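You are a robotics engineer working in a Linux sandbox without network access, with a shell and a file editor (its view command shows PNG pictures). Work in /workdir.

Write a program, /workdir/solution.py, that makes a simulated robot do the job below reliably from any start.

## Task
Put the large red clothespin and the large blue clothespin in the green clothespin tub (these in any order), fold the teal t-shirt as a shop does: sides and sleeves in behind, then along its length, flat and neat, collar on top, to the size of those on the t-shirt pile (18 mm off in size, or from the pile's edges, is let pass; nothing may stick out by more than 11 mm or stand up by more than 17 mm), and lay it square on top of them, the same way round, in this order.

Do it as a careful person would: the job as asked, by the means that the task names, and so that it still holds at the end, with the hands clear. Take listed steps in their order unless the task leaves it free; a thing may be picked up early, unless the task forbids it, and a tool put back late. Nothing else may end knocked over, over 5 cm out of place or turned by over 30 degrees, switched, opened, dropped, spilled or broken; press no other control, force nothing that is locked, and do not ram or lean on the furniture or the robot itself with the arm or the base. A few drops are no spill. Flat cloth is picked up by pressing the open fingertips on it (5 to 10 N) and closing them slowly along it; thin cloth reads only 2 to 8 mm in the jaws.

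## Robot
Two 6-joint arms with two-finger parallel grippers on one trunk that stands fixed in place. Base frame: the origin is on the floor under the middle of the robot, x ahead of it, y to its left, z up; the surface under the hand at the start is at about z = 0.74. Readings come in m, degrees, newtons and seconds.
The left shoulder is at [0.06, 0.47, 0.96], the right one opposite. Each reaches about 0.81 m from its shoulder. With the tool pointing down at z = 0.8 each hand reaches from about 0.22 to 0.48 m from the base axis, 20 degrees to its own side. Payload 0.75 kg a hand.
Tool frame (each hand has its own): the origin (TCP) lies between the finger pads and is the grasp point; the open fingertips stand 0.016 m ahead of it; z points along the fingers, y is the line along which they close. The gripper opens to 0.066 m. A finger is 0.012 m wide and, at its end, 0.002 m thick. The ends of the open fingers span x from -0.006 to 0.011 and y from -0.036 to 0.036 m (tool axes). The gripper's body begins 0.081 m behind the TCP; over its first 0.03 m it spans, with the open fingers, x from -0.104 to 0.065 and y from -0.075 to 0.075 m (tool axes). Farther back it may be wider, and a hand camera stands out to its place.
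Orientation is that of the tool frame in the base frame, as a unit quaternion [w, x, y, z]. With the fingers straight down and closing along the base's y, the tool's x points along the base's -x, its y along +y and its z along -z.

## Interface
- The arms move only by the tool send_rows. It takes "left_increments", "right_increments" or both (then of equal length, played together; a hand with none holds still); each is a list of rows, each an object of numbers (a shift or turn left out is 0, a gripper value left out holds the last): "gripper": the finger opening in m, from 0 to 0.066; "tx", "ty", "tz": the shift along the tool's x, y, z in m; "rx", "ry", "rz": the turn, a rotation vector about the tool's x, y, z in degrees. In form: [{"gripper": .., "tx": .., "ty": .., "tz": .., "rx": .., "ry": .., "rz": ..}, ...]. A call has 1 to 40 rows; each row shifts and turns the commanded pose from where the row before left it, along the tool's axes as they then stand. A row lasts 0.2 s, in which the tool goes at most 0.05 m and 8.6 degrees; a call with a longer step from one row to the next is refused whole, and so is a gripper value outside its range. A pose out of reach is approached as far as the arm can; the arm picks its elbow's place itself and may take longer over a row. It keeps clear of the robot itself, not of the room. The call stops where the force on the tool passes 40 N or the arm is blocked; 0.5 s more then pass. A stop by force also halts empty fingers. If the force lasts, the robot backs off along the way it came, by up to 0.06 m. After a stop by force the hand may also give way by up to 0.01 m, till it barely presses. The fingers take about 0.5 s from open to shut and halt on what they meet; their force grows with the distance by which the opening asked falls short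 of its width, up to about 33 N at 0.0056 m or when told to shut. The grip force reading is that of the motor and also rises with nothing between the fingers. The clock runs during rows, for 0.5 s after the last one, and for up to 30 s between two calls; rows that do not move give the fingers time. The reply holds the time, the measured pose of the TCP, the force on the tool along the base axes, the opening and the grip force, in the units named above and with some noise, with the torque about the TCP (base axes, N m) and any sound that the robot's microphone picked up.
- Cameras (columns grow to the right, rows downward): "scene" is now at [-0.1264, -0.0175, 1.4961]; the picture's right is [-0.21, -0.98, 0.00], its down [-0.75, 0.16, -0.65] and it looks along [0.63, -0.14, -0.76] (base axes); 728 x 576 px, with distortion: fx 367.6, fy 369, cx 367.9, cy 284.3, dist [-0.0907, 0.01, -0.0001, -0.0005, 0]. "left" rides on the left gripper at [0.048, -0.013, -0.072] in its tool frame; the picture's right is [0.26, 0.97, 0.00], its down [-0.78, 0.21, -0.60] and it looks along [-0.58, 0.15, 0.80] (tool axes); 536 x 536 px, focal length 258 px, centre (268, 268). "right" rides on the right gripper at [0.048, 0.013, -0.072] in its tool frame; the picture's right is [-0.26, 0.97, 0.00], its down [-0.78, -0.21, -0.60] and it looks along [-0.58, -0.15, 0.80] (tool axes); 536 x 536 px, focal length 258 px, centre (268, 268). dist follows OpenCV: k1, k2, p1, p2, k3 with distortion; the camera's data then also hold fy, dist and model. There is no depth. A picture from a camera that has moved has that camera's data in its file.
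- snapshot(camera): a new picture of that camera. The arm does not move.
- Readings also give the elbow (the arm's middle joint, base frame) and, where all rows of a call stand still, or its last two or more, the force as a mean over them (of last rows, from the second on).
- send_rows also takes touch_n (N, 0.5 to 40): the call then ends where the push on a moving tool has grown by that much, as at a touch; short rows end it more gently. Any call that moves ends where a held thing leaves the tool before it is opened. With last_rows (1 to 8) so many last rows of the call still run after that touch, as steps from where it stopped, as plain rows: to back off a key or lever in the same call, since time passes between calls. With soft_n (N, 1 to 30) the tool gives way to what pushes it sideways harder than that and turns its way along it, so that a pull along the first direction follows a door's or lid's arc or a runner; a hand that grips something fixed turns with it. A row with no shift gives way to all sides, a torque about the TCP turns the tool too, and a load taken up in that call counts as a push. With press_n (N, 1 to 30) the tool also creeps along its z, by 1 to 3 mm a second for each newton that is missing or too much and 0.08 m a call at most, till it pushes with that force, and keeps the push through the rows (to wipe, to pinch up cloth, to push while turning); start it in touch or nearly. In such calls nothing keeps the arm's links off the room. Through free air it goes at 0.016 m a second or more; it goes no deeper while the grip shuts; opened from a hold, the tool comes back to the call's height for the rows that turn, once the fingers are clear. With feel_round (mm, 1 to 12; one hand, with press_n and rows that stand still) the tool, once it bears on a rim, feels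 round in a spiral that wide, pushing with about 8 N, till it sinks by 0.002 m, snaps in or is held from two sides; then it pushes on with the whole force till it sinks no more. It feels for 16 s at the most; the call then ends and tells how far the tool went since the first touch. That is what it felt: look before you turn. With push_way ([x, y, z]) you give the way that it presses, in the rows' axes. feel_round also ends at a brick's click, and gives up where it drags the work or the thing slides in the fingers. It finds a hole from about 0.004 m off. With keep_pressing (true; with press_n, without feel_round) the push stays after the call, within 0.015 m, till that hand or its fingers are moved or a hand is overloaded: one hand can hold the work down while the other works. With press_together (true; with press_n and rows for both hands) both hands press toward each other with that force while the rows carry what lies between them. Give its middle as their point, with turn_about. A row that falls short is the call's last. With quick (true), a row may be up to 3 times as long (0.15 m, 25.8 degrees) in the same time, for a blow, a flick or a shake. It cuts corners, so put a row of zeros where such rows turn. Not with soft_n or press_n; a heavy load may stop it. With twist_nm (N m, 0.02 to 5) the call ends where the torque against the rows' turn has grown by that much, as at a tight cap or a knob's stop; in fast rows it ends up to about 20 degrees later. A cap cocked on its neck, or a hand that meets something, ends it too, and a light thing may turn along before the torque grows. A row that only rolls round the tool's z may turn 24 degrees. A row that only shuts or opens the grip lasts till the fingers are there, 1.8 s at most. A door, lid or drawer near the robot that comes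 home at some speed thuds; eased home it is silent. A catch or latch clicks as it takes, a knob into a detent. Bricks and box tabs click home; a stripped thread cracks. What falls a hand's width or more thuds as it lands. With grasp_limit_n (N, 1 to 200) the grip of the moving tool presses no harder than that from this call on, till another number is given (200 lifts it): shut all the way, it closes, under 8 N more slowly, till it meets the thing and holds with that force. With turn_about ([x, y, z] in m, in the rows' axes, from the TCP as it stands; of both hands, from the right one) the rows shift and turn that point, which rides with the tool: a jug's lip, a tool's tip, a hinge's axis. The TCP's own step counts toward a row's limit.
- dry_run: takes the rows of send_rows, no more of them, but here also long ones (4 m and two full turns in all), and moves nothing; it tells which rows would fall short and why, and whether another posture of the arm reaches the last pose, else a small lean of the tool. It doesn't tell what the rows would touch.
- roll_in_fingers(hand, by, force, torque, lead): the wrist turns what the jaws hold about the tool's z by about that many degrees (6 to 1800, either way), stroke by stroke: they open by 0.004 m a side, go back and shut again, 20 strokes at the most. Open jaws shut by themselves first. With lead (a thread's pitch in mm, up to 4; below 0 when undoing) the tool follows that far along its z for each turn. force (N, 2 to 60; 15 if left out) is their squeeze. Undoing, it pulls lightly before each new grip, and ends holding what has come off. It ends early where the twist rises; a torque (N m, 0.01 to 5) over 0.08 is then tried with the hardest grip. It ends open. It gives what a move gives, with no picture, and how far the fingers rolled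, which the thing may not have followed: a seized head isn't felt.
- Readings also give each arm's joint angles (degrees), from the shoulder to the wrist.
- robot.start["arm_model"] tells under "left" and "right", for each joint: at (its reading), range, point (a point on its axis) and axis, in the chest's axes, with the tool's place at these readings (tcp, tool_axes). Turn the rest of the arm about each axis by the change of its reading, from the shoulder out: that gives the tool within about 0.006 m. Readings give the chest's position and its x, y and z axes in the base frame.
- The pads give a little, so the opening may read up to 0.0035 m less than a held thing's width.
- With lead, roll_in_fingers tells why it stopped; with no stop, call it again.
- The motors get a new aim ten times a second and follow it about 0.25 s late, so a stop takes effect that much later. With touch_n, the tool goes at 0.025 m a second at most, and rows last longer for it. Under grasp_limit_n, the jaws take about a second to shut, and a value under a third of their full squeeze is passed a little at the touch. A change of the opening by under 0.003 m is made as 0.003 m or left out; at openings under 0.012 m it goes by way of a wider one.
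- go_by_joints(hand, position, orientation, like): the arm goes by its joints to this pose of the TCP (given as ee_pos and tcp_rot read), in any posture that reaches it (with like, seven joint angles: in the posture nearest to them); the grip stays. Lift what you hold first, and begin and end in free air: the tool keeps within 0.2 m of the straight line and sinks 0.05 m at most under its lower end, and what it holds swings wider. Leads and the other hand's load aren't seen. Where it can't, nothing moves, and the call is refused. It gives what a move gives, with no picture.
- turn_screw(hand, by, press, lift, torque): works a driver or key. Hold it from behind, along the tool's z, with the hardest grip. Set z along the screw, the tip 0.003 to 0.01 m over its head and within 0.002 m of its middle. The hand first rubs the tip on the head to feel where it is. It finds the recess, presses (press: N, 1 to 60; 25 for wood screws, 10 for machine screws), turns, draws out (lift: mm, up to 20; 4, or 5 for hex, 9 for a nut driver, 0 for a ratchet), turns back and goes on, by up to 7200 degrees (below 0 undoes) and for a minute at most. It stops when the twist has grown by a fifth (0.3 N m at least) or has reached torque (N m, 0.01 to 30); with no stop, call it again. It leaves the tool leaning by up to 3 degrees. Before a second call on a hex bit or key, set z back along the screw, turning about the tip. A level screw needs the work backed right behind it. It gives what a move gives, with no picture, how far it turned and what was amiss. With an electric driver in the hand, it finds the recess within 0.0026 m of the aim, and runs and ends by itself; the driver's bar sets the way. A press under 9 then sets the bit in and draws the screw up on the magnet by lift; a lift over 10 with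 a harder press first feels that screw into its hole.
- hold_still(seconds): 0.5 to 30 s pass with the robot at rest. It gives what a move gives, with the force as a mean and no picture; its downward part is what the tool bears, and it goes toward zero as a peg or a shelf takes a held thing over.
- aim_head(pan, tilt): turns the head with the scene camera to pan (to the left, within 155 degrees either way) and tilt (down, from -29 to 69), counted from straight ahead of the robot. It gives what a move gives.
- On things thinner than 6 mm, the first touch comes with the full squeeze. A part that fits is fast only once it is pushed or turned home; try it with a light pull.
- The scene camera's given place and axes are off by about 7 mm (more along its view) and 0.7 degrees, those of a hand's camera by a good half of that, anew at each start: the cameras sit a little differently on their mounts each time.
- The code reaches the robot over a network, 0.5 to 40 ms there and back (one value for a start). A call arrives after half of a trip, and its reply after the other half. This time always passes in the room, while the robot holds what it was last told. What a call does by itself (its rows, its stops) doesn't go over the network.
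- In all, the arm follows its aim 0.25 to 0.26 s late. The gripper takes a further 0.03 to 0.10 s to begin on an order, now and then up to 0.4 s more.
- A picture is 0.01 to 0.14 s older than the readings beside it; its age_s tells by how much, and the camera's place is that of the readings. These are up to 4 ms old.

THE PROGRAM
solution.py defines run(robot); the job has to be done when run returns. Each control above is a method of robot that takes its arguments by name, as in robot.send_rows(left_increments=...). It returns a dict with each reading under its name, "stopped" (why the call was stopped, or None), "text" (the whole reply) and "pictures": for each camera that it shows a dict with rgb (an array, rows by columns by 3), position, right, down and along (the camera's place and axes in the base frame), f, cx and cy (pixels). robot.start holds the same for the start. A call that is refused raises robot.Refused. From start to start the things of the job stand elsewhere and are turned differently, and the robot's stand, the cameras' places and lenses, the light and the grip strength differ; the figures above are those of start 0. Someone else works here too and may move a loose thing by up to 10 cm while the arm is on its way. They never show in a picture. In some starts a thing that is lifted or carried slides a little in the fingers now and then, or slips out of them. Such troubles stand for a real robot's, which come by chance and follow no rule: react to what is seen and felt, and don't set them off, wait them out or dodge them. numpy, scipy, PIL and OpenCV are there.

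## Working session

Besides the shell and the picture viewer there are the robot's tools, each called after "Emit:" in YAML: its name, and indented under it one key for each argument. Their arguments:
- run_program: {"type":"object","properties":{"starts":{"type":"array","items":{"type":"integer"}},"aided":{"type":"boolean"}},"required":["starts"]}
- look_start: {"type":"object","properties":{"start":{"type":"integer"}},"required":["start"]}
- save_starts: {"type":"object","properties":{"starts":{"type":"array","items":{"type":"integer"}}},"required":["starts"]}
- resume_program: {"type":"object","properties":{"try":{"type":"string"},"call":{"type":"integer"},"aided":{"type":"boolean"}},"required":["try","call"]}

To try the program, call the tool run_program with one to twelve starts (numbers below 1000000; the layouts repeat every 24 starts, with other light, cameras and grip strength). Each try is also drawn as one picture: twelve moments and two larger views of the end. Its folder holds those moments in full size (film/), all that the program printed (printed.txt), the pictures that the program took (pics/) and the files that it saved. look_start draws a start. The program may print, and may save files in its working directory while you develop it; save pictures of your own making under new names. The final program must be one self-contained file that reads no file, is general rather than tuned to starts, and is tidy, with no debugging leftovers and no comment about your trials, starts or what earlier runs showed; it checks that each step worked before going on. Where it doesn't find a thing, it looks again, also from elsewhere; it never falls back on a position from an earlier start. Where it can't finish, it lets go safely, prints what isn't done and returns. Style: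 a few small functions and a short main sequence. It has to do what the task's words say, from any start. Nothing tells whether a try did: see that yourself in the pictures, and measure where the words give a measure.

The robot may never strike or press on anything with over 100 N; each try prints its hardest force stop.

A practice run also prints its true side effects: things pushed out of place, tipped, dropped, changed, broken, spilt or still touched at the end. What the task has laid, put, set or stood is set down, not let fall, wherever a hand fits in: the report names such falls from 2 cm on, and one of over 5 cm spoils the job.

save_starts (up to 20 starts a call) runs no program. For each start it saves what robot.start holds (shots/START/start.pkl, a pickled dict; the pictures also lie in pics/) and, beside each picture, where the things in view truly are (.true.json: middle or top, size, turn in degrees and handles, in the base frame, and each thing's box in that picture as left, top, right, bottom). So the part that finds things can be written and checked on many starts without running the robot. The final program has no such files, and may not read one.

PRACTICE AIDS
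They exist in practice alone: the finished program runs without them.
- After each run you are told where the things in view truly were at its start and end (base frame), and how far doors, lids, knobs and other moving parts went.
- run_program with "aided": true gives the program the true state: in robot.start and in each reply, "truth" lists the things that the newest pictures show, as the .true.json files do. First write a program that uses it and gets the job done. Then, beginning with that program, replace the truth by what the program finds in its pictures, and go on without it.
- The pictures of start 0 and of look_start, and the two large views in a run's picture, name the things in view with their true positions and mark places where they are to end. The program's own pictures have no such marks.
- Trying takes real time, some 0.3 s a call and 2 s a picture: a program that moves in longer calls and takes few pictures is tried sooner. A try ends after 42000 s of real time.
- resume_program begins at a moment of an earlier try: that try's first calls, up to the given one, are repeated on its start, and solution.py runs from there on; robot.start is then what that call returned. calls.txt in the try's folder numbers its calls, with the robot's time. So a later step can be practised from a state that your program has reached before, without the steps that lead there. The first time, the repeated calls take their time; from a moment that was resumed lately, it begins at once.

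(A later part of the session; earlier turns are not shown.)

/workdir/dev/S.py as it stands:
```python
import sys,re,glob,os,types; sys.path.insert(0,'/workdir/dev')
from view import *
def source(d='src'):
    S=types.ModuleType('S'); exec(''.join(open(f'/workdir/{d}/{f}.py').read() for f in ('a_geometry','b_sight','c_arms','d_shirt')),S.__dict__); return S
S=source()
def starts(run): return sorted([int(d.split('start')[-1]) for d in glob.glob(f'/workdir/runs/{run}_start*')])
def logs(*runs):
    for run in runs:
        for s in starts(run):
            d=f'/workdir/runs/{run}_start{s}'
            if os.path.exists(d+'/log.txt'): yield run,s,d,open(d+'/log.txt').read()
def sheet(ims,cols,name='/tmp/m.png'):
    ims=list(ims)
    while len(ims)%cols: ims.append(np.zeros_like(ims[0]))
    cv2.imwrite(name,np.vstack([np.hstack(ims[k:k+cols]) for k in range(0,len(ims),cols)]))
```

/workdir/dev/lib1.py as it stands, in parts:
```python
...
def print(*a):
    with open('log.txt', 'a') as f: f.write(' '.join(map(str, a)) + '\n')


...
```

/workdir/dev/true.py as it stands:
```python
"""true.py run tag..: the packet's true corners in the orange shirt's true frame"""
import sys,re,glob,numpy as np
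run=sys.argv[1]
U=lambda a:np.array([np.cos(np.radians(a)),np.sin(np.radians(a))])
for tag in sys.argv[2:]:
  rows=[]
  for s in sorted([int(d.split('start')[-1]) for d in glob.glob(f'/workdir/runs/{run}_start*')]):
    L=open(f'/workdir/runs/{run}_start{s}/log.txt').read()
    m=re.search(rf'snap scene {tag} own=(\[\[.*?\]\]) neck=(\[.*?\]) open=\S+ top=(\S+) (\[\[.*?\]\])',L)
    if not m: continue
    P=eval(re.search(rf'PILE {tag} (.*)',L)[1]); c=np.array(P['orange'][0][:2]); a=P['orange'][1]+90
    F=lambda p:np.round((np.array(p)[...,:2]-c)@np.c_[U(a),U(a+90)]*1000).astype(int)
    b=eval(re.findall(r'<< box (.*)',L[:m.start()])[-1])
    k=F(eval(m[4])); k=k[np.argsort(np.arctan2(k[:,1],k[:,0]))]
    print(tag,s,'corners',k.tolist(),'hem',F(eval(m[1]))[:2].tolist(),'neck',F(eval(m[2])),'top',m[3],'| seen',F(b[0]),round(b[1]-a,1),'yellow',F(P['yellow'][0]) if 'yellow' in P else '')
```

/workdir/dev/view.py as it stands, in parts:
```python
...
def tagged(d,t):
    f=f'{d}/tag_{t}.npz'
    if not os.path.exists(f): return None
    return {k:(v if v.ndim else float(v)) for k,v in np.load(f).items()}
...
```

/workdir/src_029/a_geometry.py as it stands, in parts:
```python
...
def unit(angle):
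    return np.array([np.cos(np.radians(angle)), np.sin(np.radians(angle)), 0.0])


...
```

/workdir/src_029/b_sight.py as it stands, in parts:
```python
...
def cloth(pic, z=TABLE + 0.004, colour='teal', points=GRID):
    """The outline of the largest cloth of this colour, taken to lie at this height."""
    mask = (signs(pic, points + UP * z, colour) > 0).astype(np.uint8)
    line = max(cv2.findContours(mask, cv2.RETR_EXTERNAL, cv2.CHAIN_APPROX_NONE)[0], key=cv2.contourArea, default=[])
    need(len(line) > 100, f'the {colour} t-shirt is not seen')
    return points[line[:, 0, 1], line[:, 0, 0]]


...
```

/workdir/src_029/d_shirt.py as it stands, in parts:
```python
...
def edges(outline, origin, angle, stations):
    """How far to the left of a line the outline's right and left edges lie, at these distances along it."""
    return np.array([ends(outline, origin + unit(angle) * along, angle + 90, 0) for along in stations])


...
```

View /tmp/m.png

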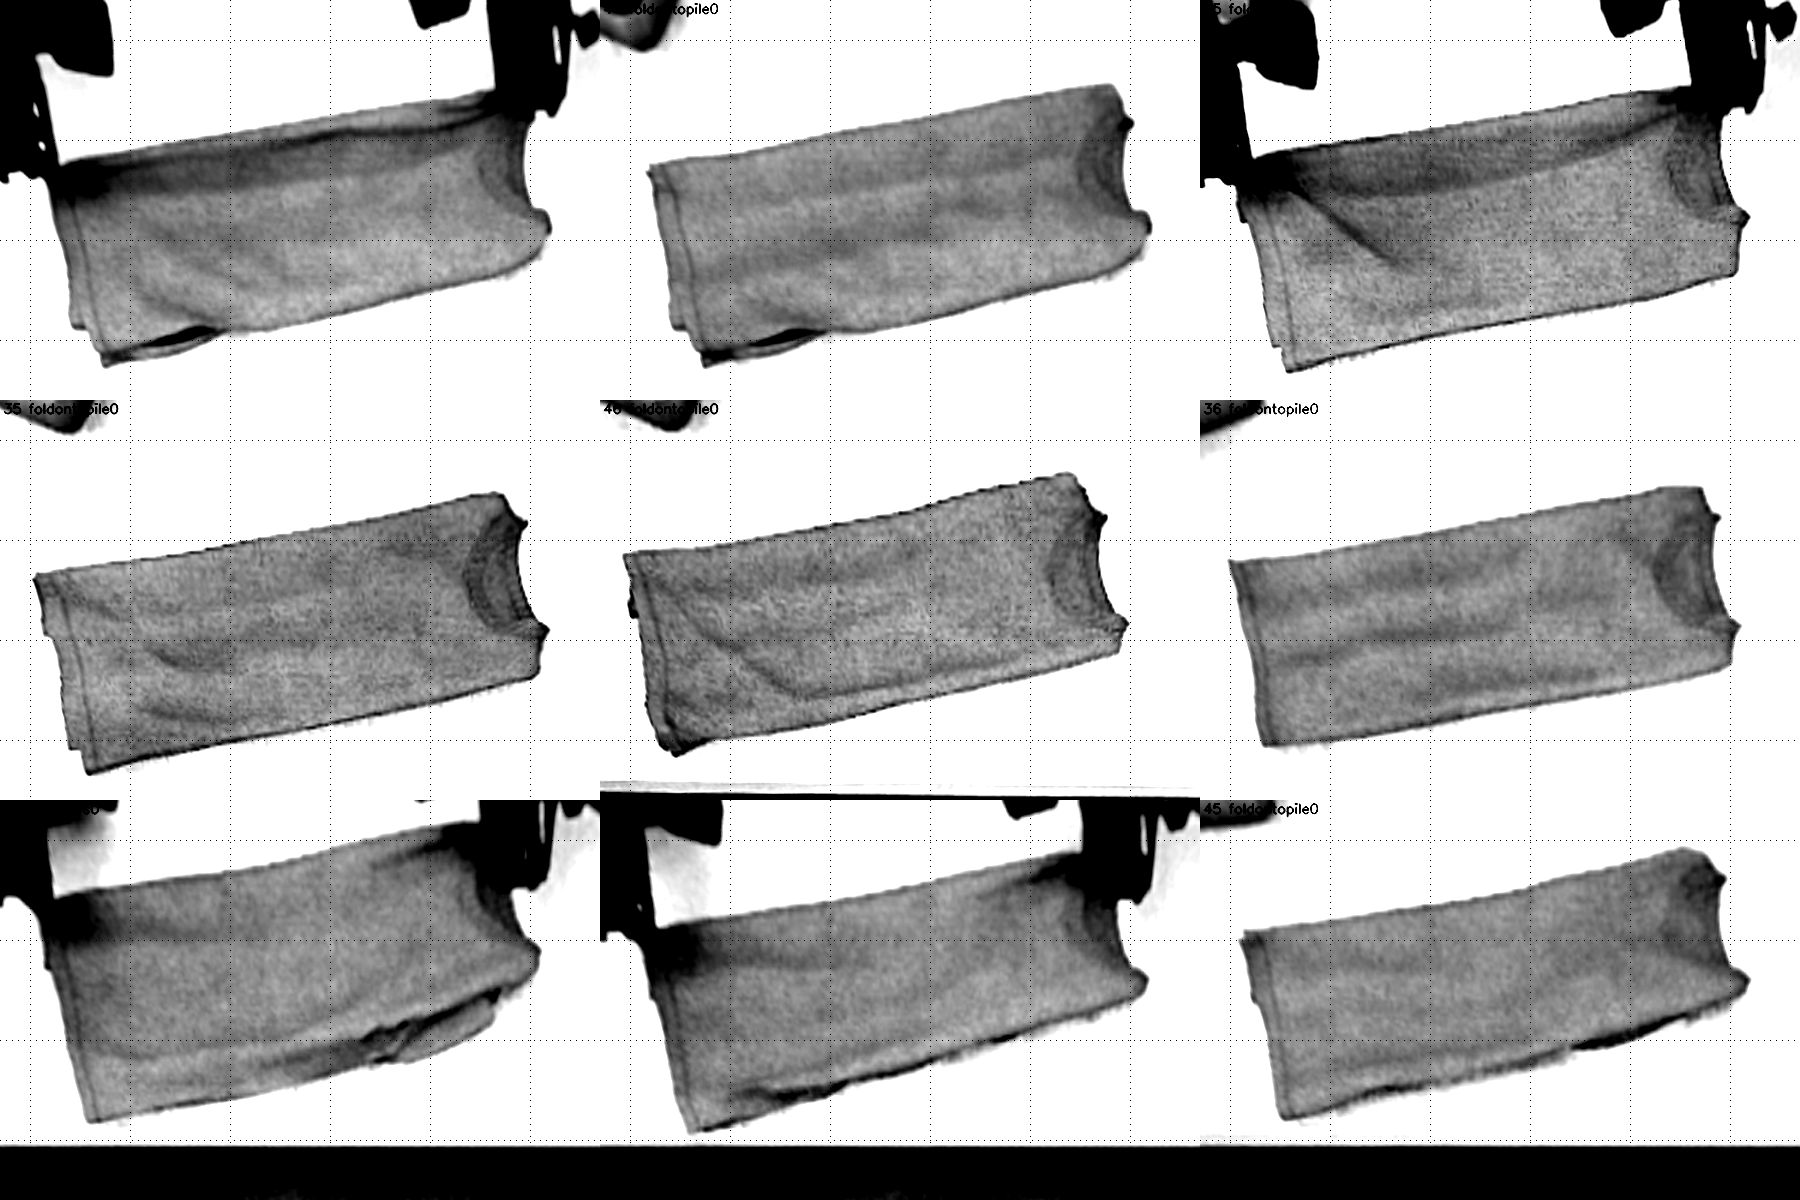

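```bash
cd /workdir && cat > /tmp/s3.py <<'E'
import sys; sys.path.insert(0,'/workdir/dev')
from S import *
for run,s,d,L in logs(*sys.argv[1:]):
    lay=None; k=0; moves=[]
    for l in L.split('\n'):
        m=re.match(r'>> (spread|turn_over|lay_by_hem|lay_by_side)(.*)',l)
        if m: moves.append(m[1][-4:]+('-' if m[2].endswith('-1]') else ''))
        m=re.search(r'snap scene (foldsides\d+|foldontopile\d) own=(\[\[.*?\]\]) neck=(\[.*?\]) open=(\S+) top=(\S+)',l)
        if m:
            own=np.array(eval(m[2])); neck=np.array(eval(m[3])); p=tagged(d,m[1])
            if p is None: continue
            u,v=S.unit(-80),S.unit(10)
            o=S.cloth(p,0.748); mid=o.mean(0); e=S.edges(o,mid,-80,(-0.04,0.04)).mean(0)
            far=mid@v+e[1]
            print(run,s,m[1],' '.join(moves[-2:]),'w',round((e[1]-e[0])*1000),'H2 H1 S1 S2 neck (from neck)',((own@v-neck@v)*1000).astype(int),'z',((own[:,2]-0.74)*1000).round().astype(int),'top',m[5]); moves=[]
E
python3 /tmp/s3.py 025 027 028 029
```

```text
025 0 foldsides0 _hem side- w 180 H2 H1 S1 S2 neck (from neck) [ 28 -23  67 -74] z [2 1 1 7] top 0.767
025 0 foldontopile0  w 181 H2 H1 S1 S2 neck (from neck) [ 26 -22  67 -75] z [2 2 1 6] top 0.762
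025 1 foldsides0 _hem side- w 195 H2 H1 S1 S2 neck (from neck) [ 21 -39  57 -66] z [2 1 6 5] top 0.765
025 1 foldontopile0  w 194 H2 H1 S1 S2 neck (from neck) [ 22 -37  58 -65] z [2 1 6 5] top 0.763
025 3 foldsides0 _hem side- w 206 H2 H1 S1 S2 neck (from neck) [ 13 -61  31 -46] z [1 2 1 6] top 0.77
025 3 foldsides1  w 198 H2 H1 S1 S2 neck (from neck) [ 15 -54  51 -51] z [2 2 1 5] top 0.77
025 3 foldontopile0  w 196 H2 H1 S1 S2 neck (from neck) [ 13 -55  51 -51] z [2 2 1 6] top 0.765
025 4 foldsides0 _hem side- w 181 H2 H1 S1 S2 neck (from neck) [ 17 -31  54 -75] z [4 2 1 7] top 0.767
025 4 foldontopile0  w 180 H2 H1 S1 S2 neck (from neck) [ 14 -31  54 -75] z [3 2 1 6] top 0.764
025 5 foldsides0 _hem side- w 184 H2 H1 S1 S2 neck (from neck) [  8 -29  58 -82] z [1 2 1 8] top 0.767
025 5 foldontopile0  w 183 H2 H1 S1 S2 neck (from neck) [  9 -26  59 -81] z [2 2 1 7] top 0.761
025 6 foldsides0 _hem side- w 193 H2 H1 S1 S2 neck (from neck) [ 15 -42  57 -66] z [2 1 1 5] top 0.768
025 6 foldontopile0  w 191 H2 H1 S1 S2 neck (from neck) [ 17 -41  60 -64] z [2 1 1 5] top 0.761
025 7 foldsides0 side side w 176 H2 H1 S1 S2 neck (from neck) [  8 -60 -18 -65] z [ 2  2 12  8] top 0.771
025 7 foldontopile0  w 178 H2 H1 S1 S2 neck (from neck) [  9 -59 -17 -63] z [ 2  2 11  7] top 0.768
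025 10 foldsides0 _hem side- w 188 H2 H1 S1 S2 neck (from neck) [ 27 -29  54 -77] z [2 1 1 5] top 0.768
025 10 foldsides1  w 176 H2 H1 S1 S2 neck (from neck) [ 30  -8  76 -76] z [2 2 1 7] top 0.768
025 10 foldontopile0  w 177 H2 H1 S1 S2 neck (from neck) [ 29  -9  75 -76] z [2 1 1 7] top 0.763
025 15 foldsides0 _hem side- w 179 H2 H1 S1 S2 neck (from neck) [ 28 -21  44 -63] z [2 2 2 7] top 0.767
025 15 foldontopile0  w 177 H2 H1 S1 S2 neck (from neck) [ 27 -22  44 -64] z [2 2 4 7] top 0.767
025 16 foldsides0 _hem side- w 194 H2 H1 S1 S2 neck (from neck) [ 16 -56  40 -64] z [2 2 3 5] top 0.768
025 16 foldontopile0  w 192 H2 H1 S1 S2 neck (from neck) [ 16 -55  41 -65] z [2 2 4 5] top 0.765
025 17 foldsides0 _hem side- w 210 H2 H1 S1 S2 neck (from neck) [ 40 -42  52 -38] z [1 2 1 5] top 0.775
025 17 foldsides1  w 198 H2 H1 S1 S2 neck (from neck) [ 48 -15  80 -39] z [2 1 1 5] top 0.769
025 17 foldontopile0  w 194 H2 H1 S1 S2 neck (from neck) [ 49 -15  82 -38] z [2 1 1 5] top 0.764
025 23 foldsides0 _hem side- w 199 H2 H1 S1 S2 neck (from neck) [ 46 -43  36 -42] z [ 1  2  1 13] top 0.77
025 23 foldontopile0  w 198 H2 H1 S1 S2 neck (from neck) [ 47 -41  37 -42] z [ 2  2  1 13] top 0.767
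027 2 foldsides0 _hem side- w 196 H2 H1 S1 S2 neck (from neck) [ 14 -59  49 -58] z [2 1 5 5] top 0.77
027 2 foldontopile0  w 196 H2 H1 S1 S2 neck (from neck) [ 14 -58  50 -57] z [2 1 5 5] top 0.761
027 8 foldsides0 _hem side- w 198 H2 H1 S1 S2 neck (from neck) [ 28 -56  61 -35] z [2 2 1 8] top 0.766
027 8 foldontopile0  w 195 H2 H1 S1 S2 neck (from neck) [ 27 -57  61 -36] z [2 2 1 8] top 0.765
027 9 foldsides0 _hem side- w 204 H2 H1 S1 S2 neck (from neck) [ 31 -66  40 -54] z [1 2 1 6] top 0.767
027 9 foldsides1  w 192 H2 H1 S1 S2 neck (from neck) [ 30 -59  75 -58] z [2 2 1 6] top 0.769
027 9 foldsides2  w 194 H2 H1 S1 S2 neck (from neck) [ 31 -62  70 -58] z [1 2 1 6] top 0.769
027 9 foldontopile0  w 192 H2 H1 S1 S2 neck (from neck) [ 32 -61  71 -57] z [2 2 1 6] top 0.762
027 11 foldsides0 _hem side- w 203 H2 H1 S1 S2 neck (from neck) [ 22 -48  57 -51] z [2 2 1 7] top 0.77
027 11 foldsides1  w 201 H2 H1 S1 S2 neck (from neck) [ 21 -46  62 -52] z [2 1 1 7] top 0.769
027 11 foldontopile0  w 202 H2 H1 S1 S2 neck (from neck) [ 21 -45  63 -51] z [2 2 1 7] top 0.76
027 12 foldsides0 _hem side- w 198 H2 H1 S1 S2 neck (from neck) [ 44 -32  67 -44] z [2 2 1 5] top 0.769
027 12 foldontopile0  w 196 H2 H1 S1 S2 neck (from neck) [ 44 -31  69 -44] z [2 2 1 5] top 0.762
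027 13 foldsides0 _hem side- w 192 H2 H1 S1 S2 neck (from neck) [ 16 -84   9 -70] z [2 1 7 9] top 0.773
027 13 foldontopile0  w 190 H2 H1 S1 S2 neck (from neck) [ 16 -82  11 -69] z [2 1 8 9] top 0.767
027 14 foldsides0 _hem side- w 203 H2 H1 S1 S2 neck (from neck) [ 11 -65  36 -63] z [3 2 1 5] top 0.769
027 14 foldsides1  w 194 H2 H1 S1 S2 neck (from neck) [  7 -62  49 -70] z [2 2 1 6] top 0.769
027 14 foldontopile0  w 195 H2 H1 S1 S2 neck (from neck) [  7 -60  50 -69] z [2 2 1 5] top 0.76
027 18 foldsides0 _hem side- w 191 H2 H1 S1 S2 neck (from neck) [ 30 -31  23 -42] z [4 2 1 7] top 0.768
027 18 foldsides1  w 192 H2 H1 S1 S2 neck (from neck) [ 26 -37  23 -45] z [2 1 1 6] top 0.77
027 18 foldsides2  w 193 H2 H1 S1 S2 neck (from neck) [ 24 -58  15 -48] z [2 2 1 8] top 0.77
027 18 foldontopile0  w 195 H2 H1 S1 S2 neck (from neck) [ 24 -58  16 -47] z [2 2 1 7] top 0.765
027 19 foldsides0 _hem side- w 201 H2 H1 S1 S2 neck (from neck) [ 24 -40  54 -58] z [2 2 1 6] top 0.768
027 19 foldontopile0  w 200 H2 H1 S1 S2 neck (from neck) [ 25 -39  56 -58] z [2 2 1 5] top 0.761
027 20 foldsides0 over side w 186 H2 H1 S1 S2 neck (from neck) [ 41 -43  38 -33] z [ 4  2  1 17] top 0.773
027 20 foldsides1  w 226 H2 H1 S1 S2 neck (from neck) [ 36 -82  -8 -35] z [2 2 1 7] top 0.775
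027 20 foldsides2  w 175 H2 H1 S1 S2 neck (from neck) [ 41 -19  60 -38] z [ 5  2  1 21] top 0.774
027 20 foldsides3  w 200 H2 H1 S1 S2 neck (from neck) [ 34 -62  34 -38] z [3 2 1 6] top 0.777
027 20 foldontopile0  w 206 H2 H1 S1 S2 neck (from neck) [ 33 -61  36 -36] z [2 2 1 6] top 0.764
027 21 foldsides0 side side w 193 H2 H1 S1 S2 neck (from neck) [  7 -65  -3 -65] z [12  2  1 16] top 0.769
027 21 foldontopile0  w 194 H2 H1 S1 S2 neck (from neck) [  6 -63   0 -63] z [10  1  1 15] top 0.767
027 22 foldsides0 _hem side- w 208 H2 H1 S1 S2 neck (from neck) [ 37 -41  63 -51] z [2 2 1 6] top 0.768
027 22 foldsides1  w 192 H2 H1 S1 S2 neck (from neck) [ 31 -27  84 -54] z [2 2 2 5] top 0.772
027 22 foldsides2  w 194 H2 H1 S1 S2 neck (from neck) [ 29 -35  80 -56] z [2 2 1 6] top 0.771
027 22 foldontopile0  w 192 H2 H1 S1 S2 neck (from neck) [ 29 -34  80 -57] z [2 1 1 5] top 0.765
028 0 foldsides0 _hem side- w 198 H2 H1 S1 S2 neck (from neck) [ 37 -50  49 -58] z [1 2 1 6] top 0.768
028 0 foldontopile0  w 196 H2 H1 S1 S2 neck (from neck) [ 37 -50  50 -58] z [2 2 1 6] top 0.76
028 0 foldsides1 side- side w 194 H2 H1 S1 S2 neck (from neck) [ 42 -87   2 -76] z [ 2  2  1 15] top 0.771
028 0 foldontopile1  w 193 H2 H1 S1 S2 neck (from neck) [ 40 -85   5 -75] z [ 2  2  1 15] top 0.771
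028 1 foldsides0 _hem side- w 198 H2 H1 S1 S2 neck (from neck) [ 30 -26  67 -64] z [1 1 1 7] top 0.769
028 1 foldontopile0  w 199 H2 H1 S1 S2 neck (from neck) [ 30 -25  68 -65] z [2 1 1 7] top 0.762
028 1 foldsides1 side- side w 217 H2 H1 S1 S2 neck (from neck) [ 26 -72  30 -66] z [ 1  2  1 14] top 0.771
028 1 foldsides2  w 204 H2 H1 S1 S2 neck (from neck) [ 41 -41  49 -68] z [ 1  1  1 11] top 0.771
028 1 foldsides3  w 193 H2 H1 S1 S2 neck (from neck) [ 43 -19  75 -53] z [1 1 1 6] top 0.77
028 1 foldontopile1  w 192 H2 H1 S1 S2 neck (from neck) [ 42 -18  76 -54] z [1 2 1 6] top 0.767
028 3 foldsides0 _hem side- w 196 H2 H1 S1 S2 neck (from neck) [ 20 -44  50 -62] z [4 1 1 8] top 0.768
028 3 foldontopile0  w 195 H2 H1 S1 S2 neck (from neck) [ 15 -43  51 -62] z [2 1 1 8] top 0.761
028 4 foldsides0 _hem side- w 207 H2 H1 S1 S2 neck (from neck) [ 38 -47  38 -71] z [2 2 5 6] top 0.769
028 4 foldsides1  w 194 H2 H1 S1 S2 neck (from neck) [ 37 -36  63 -78] z [2 2 1 7] top 0.769
028 4 foldontopile0  w 194 H2 H1 S1 S2 neck (from neck) [ 36 -36  63 -78] z [2 2 1 6] top 0.763
028 4 foldsides2 side- side w 194 H2 H1 S1 S2 neck (from neck) [ 31 -49 -39 -56] z [ 5  2  1 11] top 0.771
028 4 foldontopile1  w 195 H2 H1 S1 S2 neck (from neck) [ 31 -48 -37 -54] z [ 5  2  1 11] top 0.77
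028 5 foldsides0 _hem side- w 203 H2 H1 S1 S2 neck (from neck) [ 37 -46  55 -58] z [2 2 1 5] top 0.772
028 5 foldsides1  w 194 H2 H1 S1 S2 neck (from neck) [ 38 -63  70 -65] z [2 2 1 5] top 0.772
028 5 foldontopile0  w 190 H2 H1 S1 S2 neck (from neck) [ 39 -61  72 -64] z [2 2 1 5] top 0.769
028 5 foldsides2 read over w 185 H2 H1 S1 S2 neck (from neck) [ 48 -53  12 -66] z [ 6  2  1 12] top 0.771
028 5 foldsides3  w 207 H2 H1 S1 S2 neck (from neck) [ 47 -78   0 -74] z [ 6  2  1 20] top 0.772
028 5 foldsides4  w 226 H2 H1 S1 S2 neck (from neck) [ 48 -82  -7 -75] z [ 5  2  1 17] top 0.772
028 5 foldsides5  w 202 H2 H1 S1 S2 neck (from neck) [ 47 -42  46 -67] z [6 2 1 7] top 0.771
028 5 foldontopile1  w 203 H2 H1 S1 S2 neck (from neck) [ 46 -39  49 -63] z [5 2 1 7] top 0.768
028 6 foldsides0 side- side- w 158 H2 H1 S1 S2 neck (from neck) [ -4 -36 102 -54] z [2 2 4 5] top 0.766
028 6 foldsides1  w 170 H2 H1 S1 S2 neck (from neck) [-12 -68  71 -86] z [2 2 3 6] top 0.767
028 6 foldsides2  w 180 H2 H1 S1 S2 neck (from neck) [-12 -91  54 -97] z [2 2 1 9] top 0.767
028 6 foldsides3  w 196 H2 H1 S1 S2 neck (from neck) [ -14 -118   25  -99] z [ 2  1  1 12] top 0.767
028 6 foldontopile0  w 199 H2 H1 S1 S2 neck (from neck) [ -17 -116   29  -96] z [ 2  2  1 11] top 0.762
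028 7 foldsides0 _hem side- w 199 H2 H1 S1 S2 neck (from neck) [ 24 -46  42 -77] z [2 2 1 6] top 0.771
028 7 foldontopile0  w 197 H2 H1 S1 S2 neck (from neck) [ 24 -45  44 -76] z [2 2 1 6] top 0.765
028 10 foldsides0 _hem side- w 196 H2 H1 S1 S2 neck (from neck) [ 47 -32  37 -72] z [4 1 1 5] top 0.767
028 10 foldontopile0  w 197 H2 H1 S1 S2 neck (from neck) [ 46 -29  40 -70] z [5 1 1 5] top 0.763
028 10 foldsides1 side- side w 199 H2 H1 S1 S2 neck (from neck) [ 42 -28   0 -70] z [8 2 1 9] top 0.774
028 10 foldontopile1  w 199 H2 H1 S1 S2 neck (from neck) [ 39 -27   0 -70] z [3 2 1 8] top 0.766
028 16 foldsides0 _hem side- w 195 H2 H1 S1 S2 neck (from neck) [ 22 -52  50 -56] z [2 2 1 5] top 0.769
028 16 foldontopile0  w 195 H2 H1 S1 S2 neck (from neck) [ 21 -52  49 -57] z [2 2 2 5] top 0.764
028 17 foldsides0 _hem side- w 202 H2 H1 S1 S2 neck (from neck) [ 16 -54  44 -67] z [2 2 1 9] top 0.769
028 17 foldsides1  w 196 H2 H1 S1 S2 neck (from neck) [ 19 -35  60 -71] z [ 2  2  1 10] top 0.768
028 17 foldontopile0  w 195 H2 H1 S1 S2 neck (from neck) [ 19 -34  62 -71] z [ 2  2  1 10] top 0.764
028 17 foldsides2 side- side w 204 H2 H1 S1 S2 neck (from neck) [ 42 -48  52 -63] z [ 2  1  1 14] top 0.772
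028 17 foldsides3  w 203 H2 H1 S1 S2 neck (from neck) [ 40 -38  66 -62] z [2 1 1 8] top 0.769
028 17 foldsides4  w 192 H2 H1 S1 S2 neck (from neck) [ 42 -20  71 -62] z [2 1 1 9] top 0.769
028 17 foldontopile1  w 192 H2 H1 S1 S2 neck (from neck) [ 42 -19  72 -62] z [2 1 1 9] top 0.765
028 23 foldsides0 _hem side- w 192 H2 H1 S1 S2 neck (from neck) [ 25 -38  31 -52] z [ 2  1  6 14] top 0.767
028 23 foldsides1  w 197 H2 H1 S1 S2 neck (from neck) [ 27 -39  24 -56] z [ 2  1  6 11] top 0.767
028 23 foldontopile0  w 196 H2 H1 S1 S2 neck (from neck) [ 26 -39  23 -57] z [ 2  1  6 11] top 0.761
028 23 foldsides2 side- side w 206 H2 H1 S1 S2 neck (from neck) [ 41  -8   3 -70] z [12  2  7 12] top 0.774
028 23 foldsides3  w 206 H2 H1 S1 S2 neck (from neck) [ 44  -1  11 -69] z [13  2  5 14] top 0.774
028 23 foldsides4  w 193 H2 H1 S1 S2 neck (from neck) [ 40  11  38 -66] z [12  2  3 17] top 0.771
028 23 foldontopile1  w 192 H2 H1 S1 S2 neck (from neck) [ 38  11  39 -66] z [12  2  4 17] top 0.765
029 6 foldsides0 side side w 186 H2 H1 S1 S2 neck (from neck) [ 34 -46 -20 -60] z [8 2 1 5] top 0.767
029 6 foldsides1  w 197 H2 H1 S1 S2 neck (from neck) [ 15 -72 -27 -67] z [8 2 1 7] top 0.774
029 6 foldontopile0  w 196 H2 H1 S1 S2 neck (from neck) [ 15 -69 -24 -65] z [8 1 1 6] top 0.764
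029 26 foldsides0 _hem side- w 199 H2 H1 S1 S2 neck (from neck) [ 10 -52  36 -80] z [2 1 1 8] top 0.765
029 26 foldontopile0  w 197 H2 H1 S1 S2 neck (from neck) [ 13 -49  39 -78] z [2 1 1 8] top 0.76
029 31 foldsides0 _hem side- w 203 H2 H1 S1 S2 neck (from neck) [ 45 -51  34 -62] z [5 1 1 6] top 0.771
029 31 foldsides1  w 192 H2 H1 S1 S2 neck (from neck) [ 43 -45  56 -67] z [5 2 1 6] top 0.771
029 31 foldontopile0  w 193 H2 H1 S1 S2 neck (from neck) [ 43 -45  56 -66] z [4 2 1 6] top 0.768
029 32 foldsides0 _hem side- w 197 H2 H1 S1 S2 neck (from neck) [ 14 -61  54 -78] z [ 1  1  1 12] top 0.769
029 32 foldontopile0  w 197 H2 H1 S1 S2 neck (from neck) [ 15 -60  56 -77] z [ 2  1  1 12] top 0.764
029 33 foldsides0 _hem side- w 200 H2 H1 S1 S2 neck (from neck) [ 27 -42  46 -38] z [ 2  1  1 18] top 0.767
029 33 foldontopile0  w 199 H2 H1 S1 S2 neck (from neck) [ 28 -41  47 -39] z [ 2  2  1 18] top 0.764
029 35 foldsides0 _hem side- w 205 H2 H1 S1 S2 neck (from neck) [ 22 -76   0 -76] z [2 1 7 5] top 0.768
029 35 foldsides1  w 195 H2 H1 S1 S2 neck (from neck) [ 25 -54  22 -84] z [2 1 7 7] top 0.769
029 35 foldontopile0  w 196 H2 H1 S1 S2 neck (from neck) [ 24 -54  23 -83] z [2 1 7 7] top 0.762
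029 36 foldsides0 _hem side- w 192 H2 H1 S1 S2 neck (from neck) [ 29 -59  46 -76] z [ 2  2  1 10] top 0.766
029 36 foldontopile0  w 191 H2 H1 S1 S2 neck (from neck) [ 32 -58  48 -75] z [ 2  2  1 10] top 0.764
029 41 foldsides0 _hem side- w 200 H2 H1 S1 S2 neck (from neck) [ 18 -56  30 -74] z [4 1 1 5] top 0.769
029 41 foldontopile0  w 198 H2 H1 S1 S2 neck (from neck) [ 19 -55  32 -73] z [2 1 1 5] top 0.768
029 42 foldsides0 _hem side- w 201 H2 H1 S1 S2 neck (from neck) [ 26 -50  34 -78] z [3 2 1 5] top 0.767
029 42 foldontopile0  w 202 H2 H1 S1 S2 neck (from neck) [ 26 -48  36 -76] z [3 2 1 5] top 0.761
029 44 foldsides0 _hem side- w 199 H2 H1 S1 S2 neck (from neck) [ 43 -99  -9 -62] z [ 2  2  7 24] top 0.771
029 44 foldontopile0  w 201 H2 H1 S1 S2 neck (from neck) [ 42 -98  -7 -61] z [ 2  2  8 23] top 0.768
029 45 foldsides0 side side w 225 H2 H1 S1 S2 neck (from neck) [  20 -113  -57  -86] z [ 8  2  6 21] top 0.773
029 45 foldsides1  w 181 H2 H1 S1 S2 neck (from neck) [ 23 -75   2 -76] z [ 7  2  6 14] top 0.771
029 45 foldsides2  w 220 H2 H1 S1 S2 neck (from neck) [  23 -104  -46  -84] z [ 7  2  6 22] top 0.77
029 45 foldsides3  w 173 H2 H1 S1 S2 neck (from neck) [ 22 -43  -5 -75] z [ 7  2  4 16] top 0.773
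029 45 foldontopile0  w 174 H2 H1 S1 S2 neck (from neck) [ 22 -41  -2 -73] z [ 7  2  4 15] top 0.772
029 46 foldsides0 _hem side- w 193 H2 H1 S1 S2 neck (from neck) [ 35 -70  71 -63] z [2 2 1 5] top 0.771
029 46 foldontopile0  w 193 H2 H1 S1 S2 neck (from neck) [ 33 -69  72 -63] z [2 2 1 5] top 0.772
```

```bash
cd /workdir && COLS=4 RES=0.00075 python3 dev/pk.py 029 all end1; python3 dev/true.py 029 end1; cat dev/pk.py
```

```text
end1 6 corners [[-124, -96], [114, -99], [128, 110], [-105, 96]] hem [[132, 80], [114, -70]] neck [ 97 -26] top 0.812 | seen [4 0] 0.8 yellow [9 0]
end1 26 corners [[-114, -96], [122, -90], [116, 118], [-109, 88]] hem [[134, 75], [126, -35]] neck [106  -6] top 0.812 | seen [-4 -3] 0.8 yellow [9 1]
end1 31 corners [[-111, -95], [100, -108], [126, 103], [-109, 91]] hem [[127, 84], [123, -38]] neck [114   2] top 0.812 | seen [4 0] 1.4 yellow [9 0]
end1 32 corners [[-112, -111], [92, -118], [119, 106], [-115, 79]] hem [[130, 70], [122, -34]] neck [107  -8] top 0.812 | seen [-1 -4] 1.1 yellow [12  2]
end1 33 corners [[-116, -104], [84, -114], [117, 81], [-111, 100]] hem [[120, 29], [116, -38]] neck [100  -5] top 0.812 | seen [-2 -2] 0.6 yellow [11 -2]
end1 35 corners [[-115, -97], [107, -90], [107, 89], [-127, 91]] hem [[116, 46], [111, -50]] neck [83 38] top 0.815 | seen [-4  0] -0.4 yellow [10 -1]
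end1 36 corners [[-114, -84], [91, -110], [123, 104], [-110, 97]] hem [[128, 64], [117, -39]] neck [112   1] top 0.814 | seen [-4  0] 0.6 yellow [12 -5]
end1 41 corners [[-115, -98], [126, -87], [130, 112], [-103, 98]] hem [[132, 76], [125, -47]] neck [107  -9] top 0.813 | seen [-1 -6] 1.1 yellow [11  2]
end1 42 corners [[-112, -110], [124, -88], [119, 111], [-107, 89]] hem [[130, 57], [118, -41]] neck [109 -13] top 0.816 | seen [ 2 -1] 0.4 yellow [12 -2]
end1 44 corners [[-110, -98], [86, -86], [72, 104], [-118, 98]] hem [[110, 24], [98, -61]] neck [84  2] top 0.828 | seen [-6 -8] 1.2 yellow [12  0]
end1 45 corners [[-107, -96], [109, -106], [97, 125], [-131, 78]] hem [[114, 82], [113, -62]] neck [91 19] top 0.826 | seen [-3 -2] 0.4 yellow [9 0]
end1 46 corners [[-118, -79], [113, -91], [113, 102], [-111, 104]] hem [[116, 59], [120, -78]] neck [90 -4] top 0.815 | seen [-5  3] -0.3 yellow [10 -4]
"""pk.py run starts tags: packets in the pile's frame (last seen pile pose before the lay)"""
import sys,re; sys.path.insert(0,'/workdir/dev')
from view import *
import types
S=types.ModuleType('S'); exec(''.join(open(f'/workdir/src/{f}.py').read() for f in ('a_geometry','b_sight')),S.__dict__)
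run=sys.argv[1]; starts=sys.argv[2].split(','); tags=sys.argv[3].split(','); res=float(os.environ.get('RES',0.0014)); half=int(0.165/res)
if starts==['all']: starts=sorted([d.split('start')[-1] for d in glob.glob(f'/workdir/runs/{run}_start*')],key=int)
ims=[]
for s in starts:
    d=f'/workdir/runs/{run}_start{s}'; log=open(d+'/log.txt').read()
    if '>> lay_on_pile' not in log: continue
    for t in tags:
        p=tagged(d,t); im=np.zeros((2*half+1,2*half+1,3),np.uint8)
        if p is not None:
            i=log.index(f'snap scene {t} '); c,yaw=eval(re.findall(r'<< box (.*)',log[:i])[-1]); m=re.search(r'top=(\S+)',log[i:log.index('\n',i)])
            g=S.square(half,res); pts=S.at(c,0.795)-g[...,:1]*S.unit(yaw)-g[...,1:2]*S.unit(yaw+90)
            im=np.clip(S.view_of(p,pts)*250,0,255).astype(np.uint8)[:,:,::-1].copy()
            a,b=int(0.122/res),int(0.1075/res)
            for y in (-a,a): im[half+y,half-b:half+b:4]=(255,0,255)
            for x in (-b,b): im[half-a:half+a:4,half+x]=(255,0,255)
            cv2.putText(im,f'{s} {t} {m and m[1]}',(2,13),0,0.45,(0,0,200),1,cv2.LINE_AA)
        ims.append(im)
cols=int(os.environ.get('COLS',0)) or len(tags)
while len(ims)%cols: ims.append(np.zeros_like(ims[0]))
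cv2.imwrite('/tmp/m.png',np.vstack([np.hstack(ims[k:k+cols]) for k in range(0,len(ims),cols)]))
```

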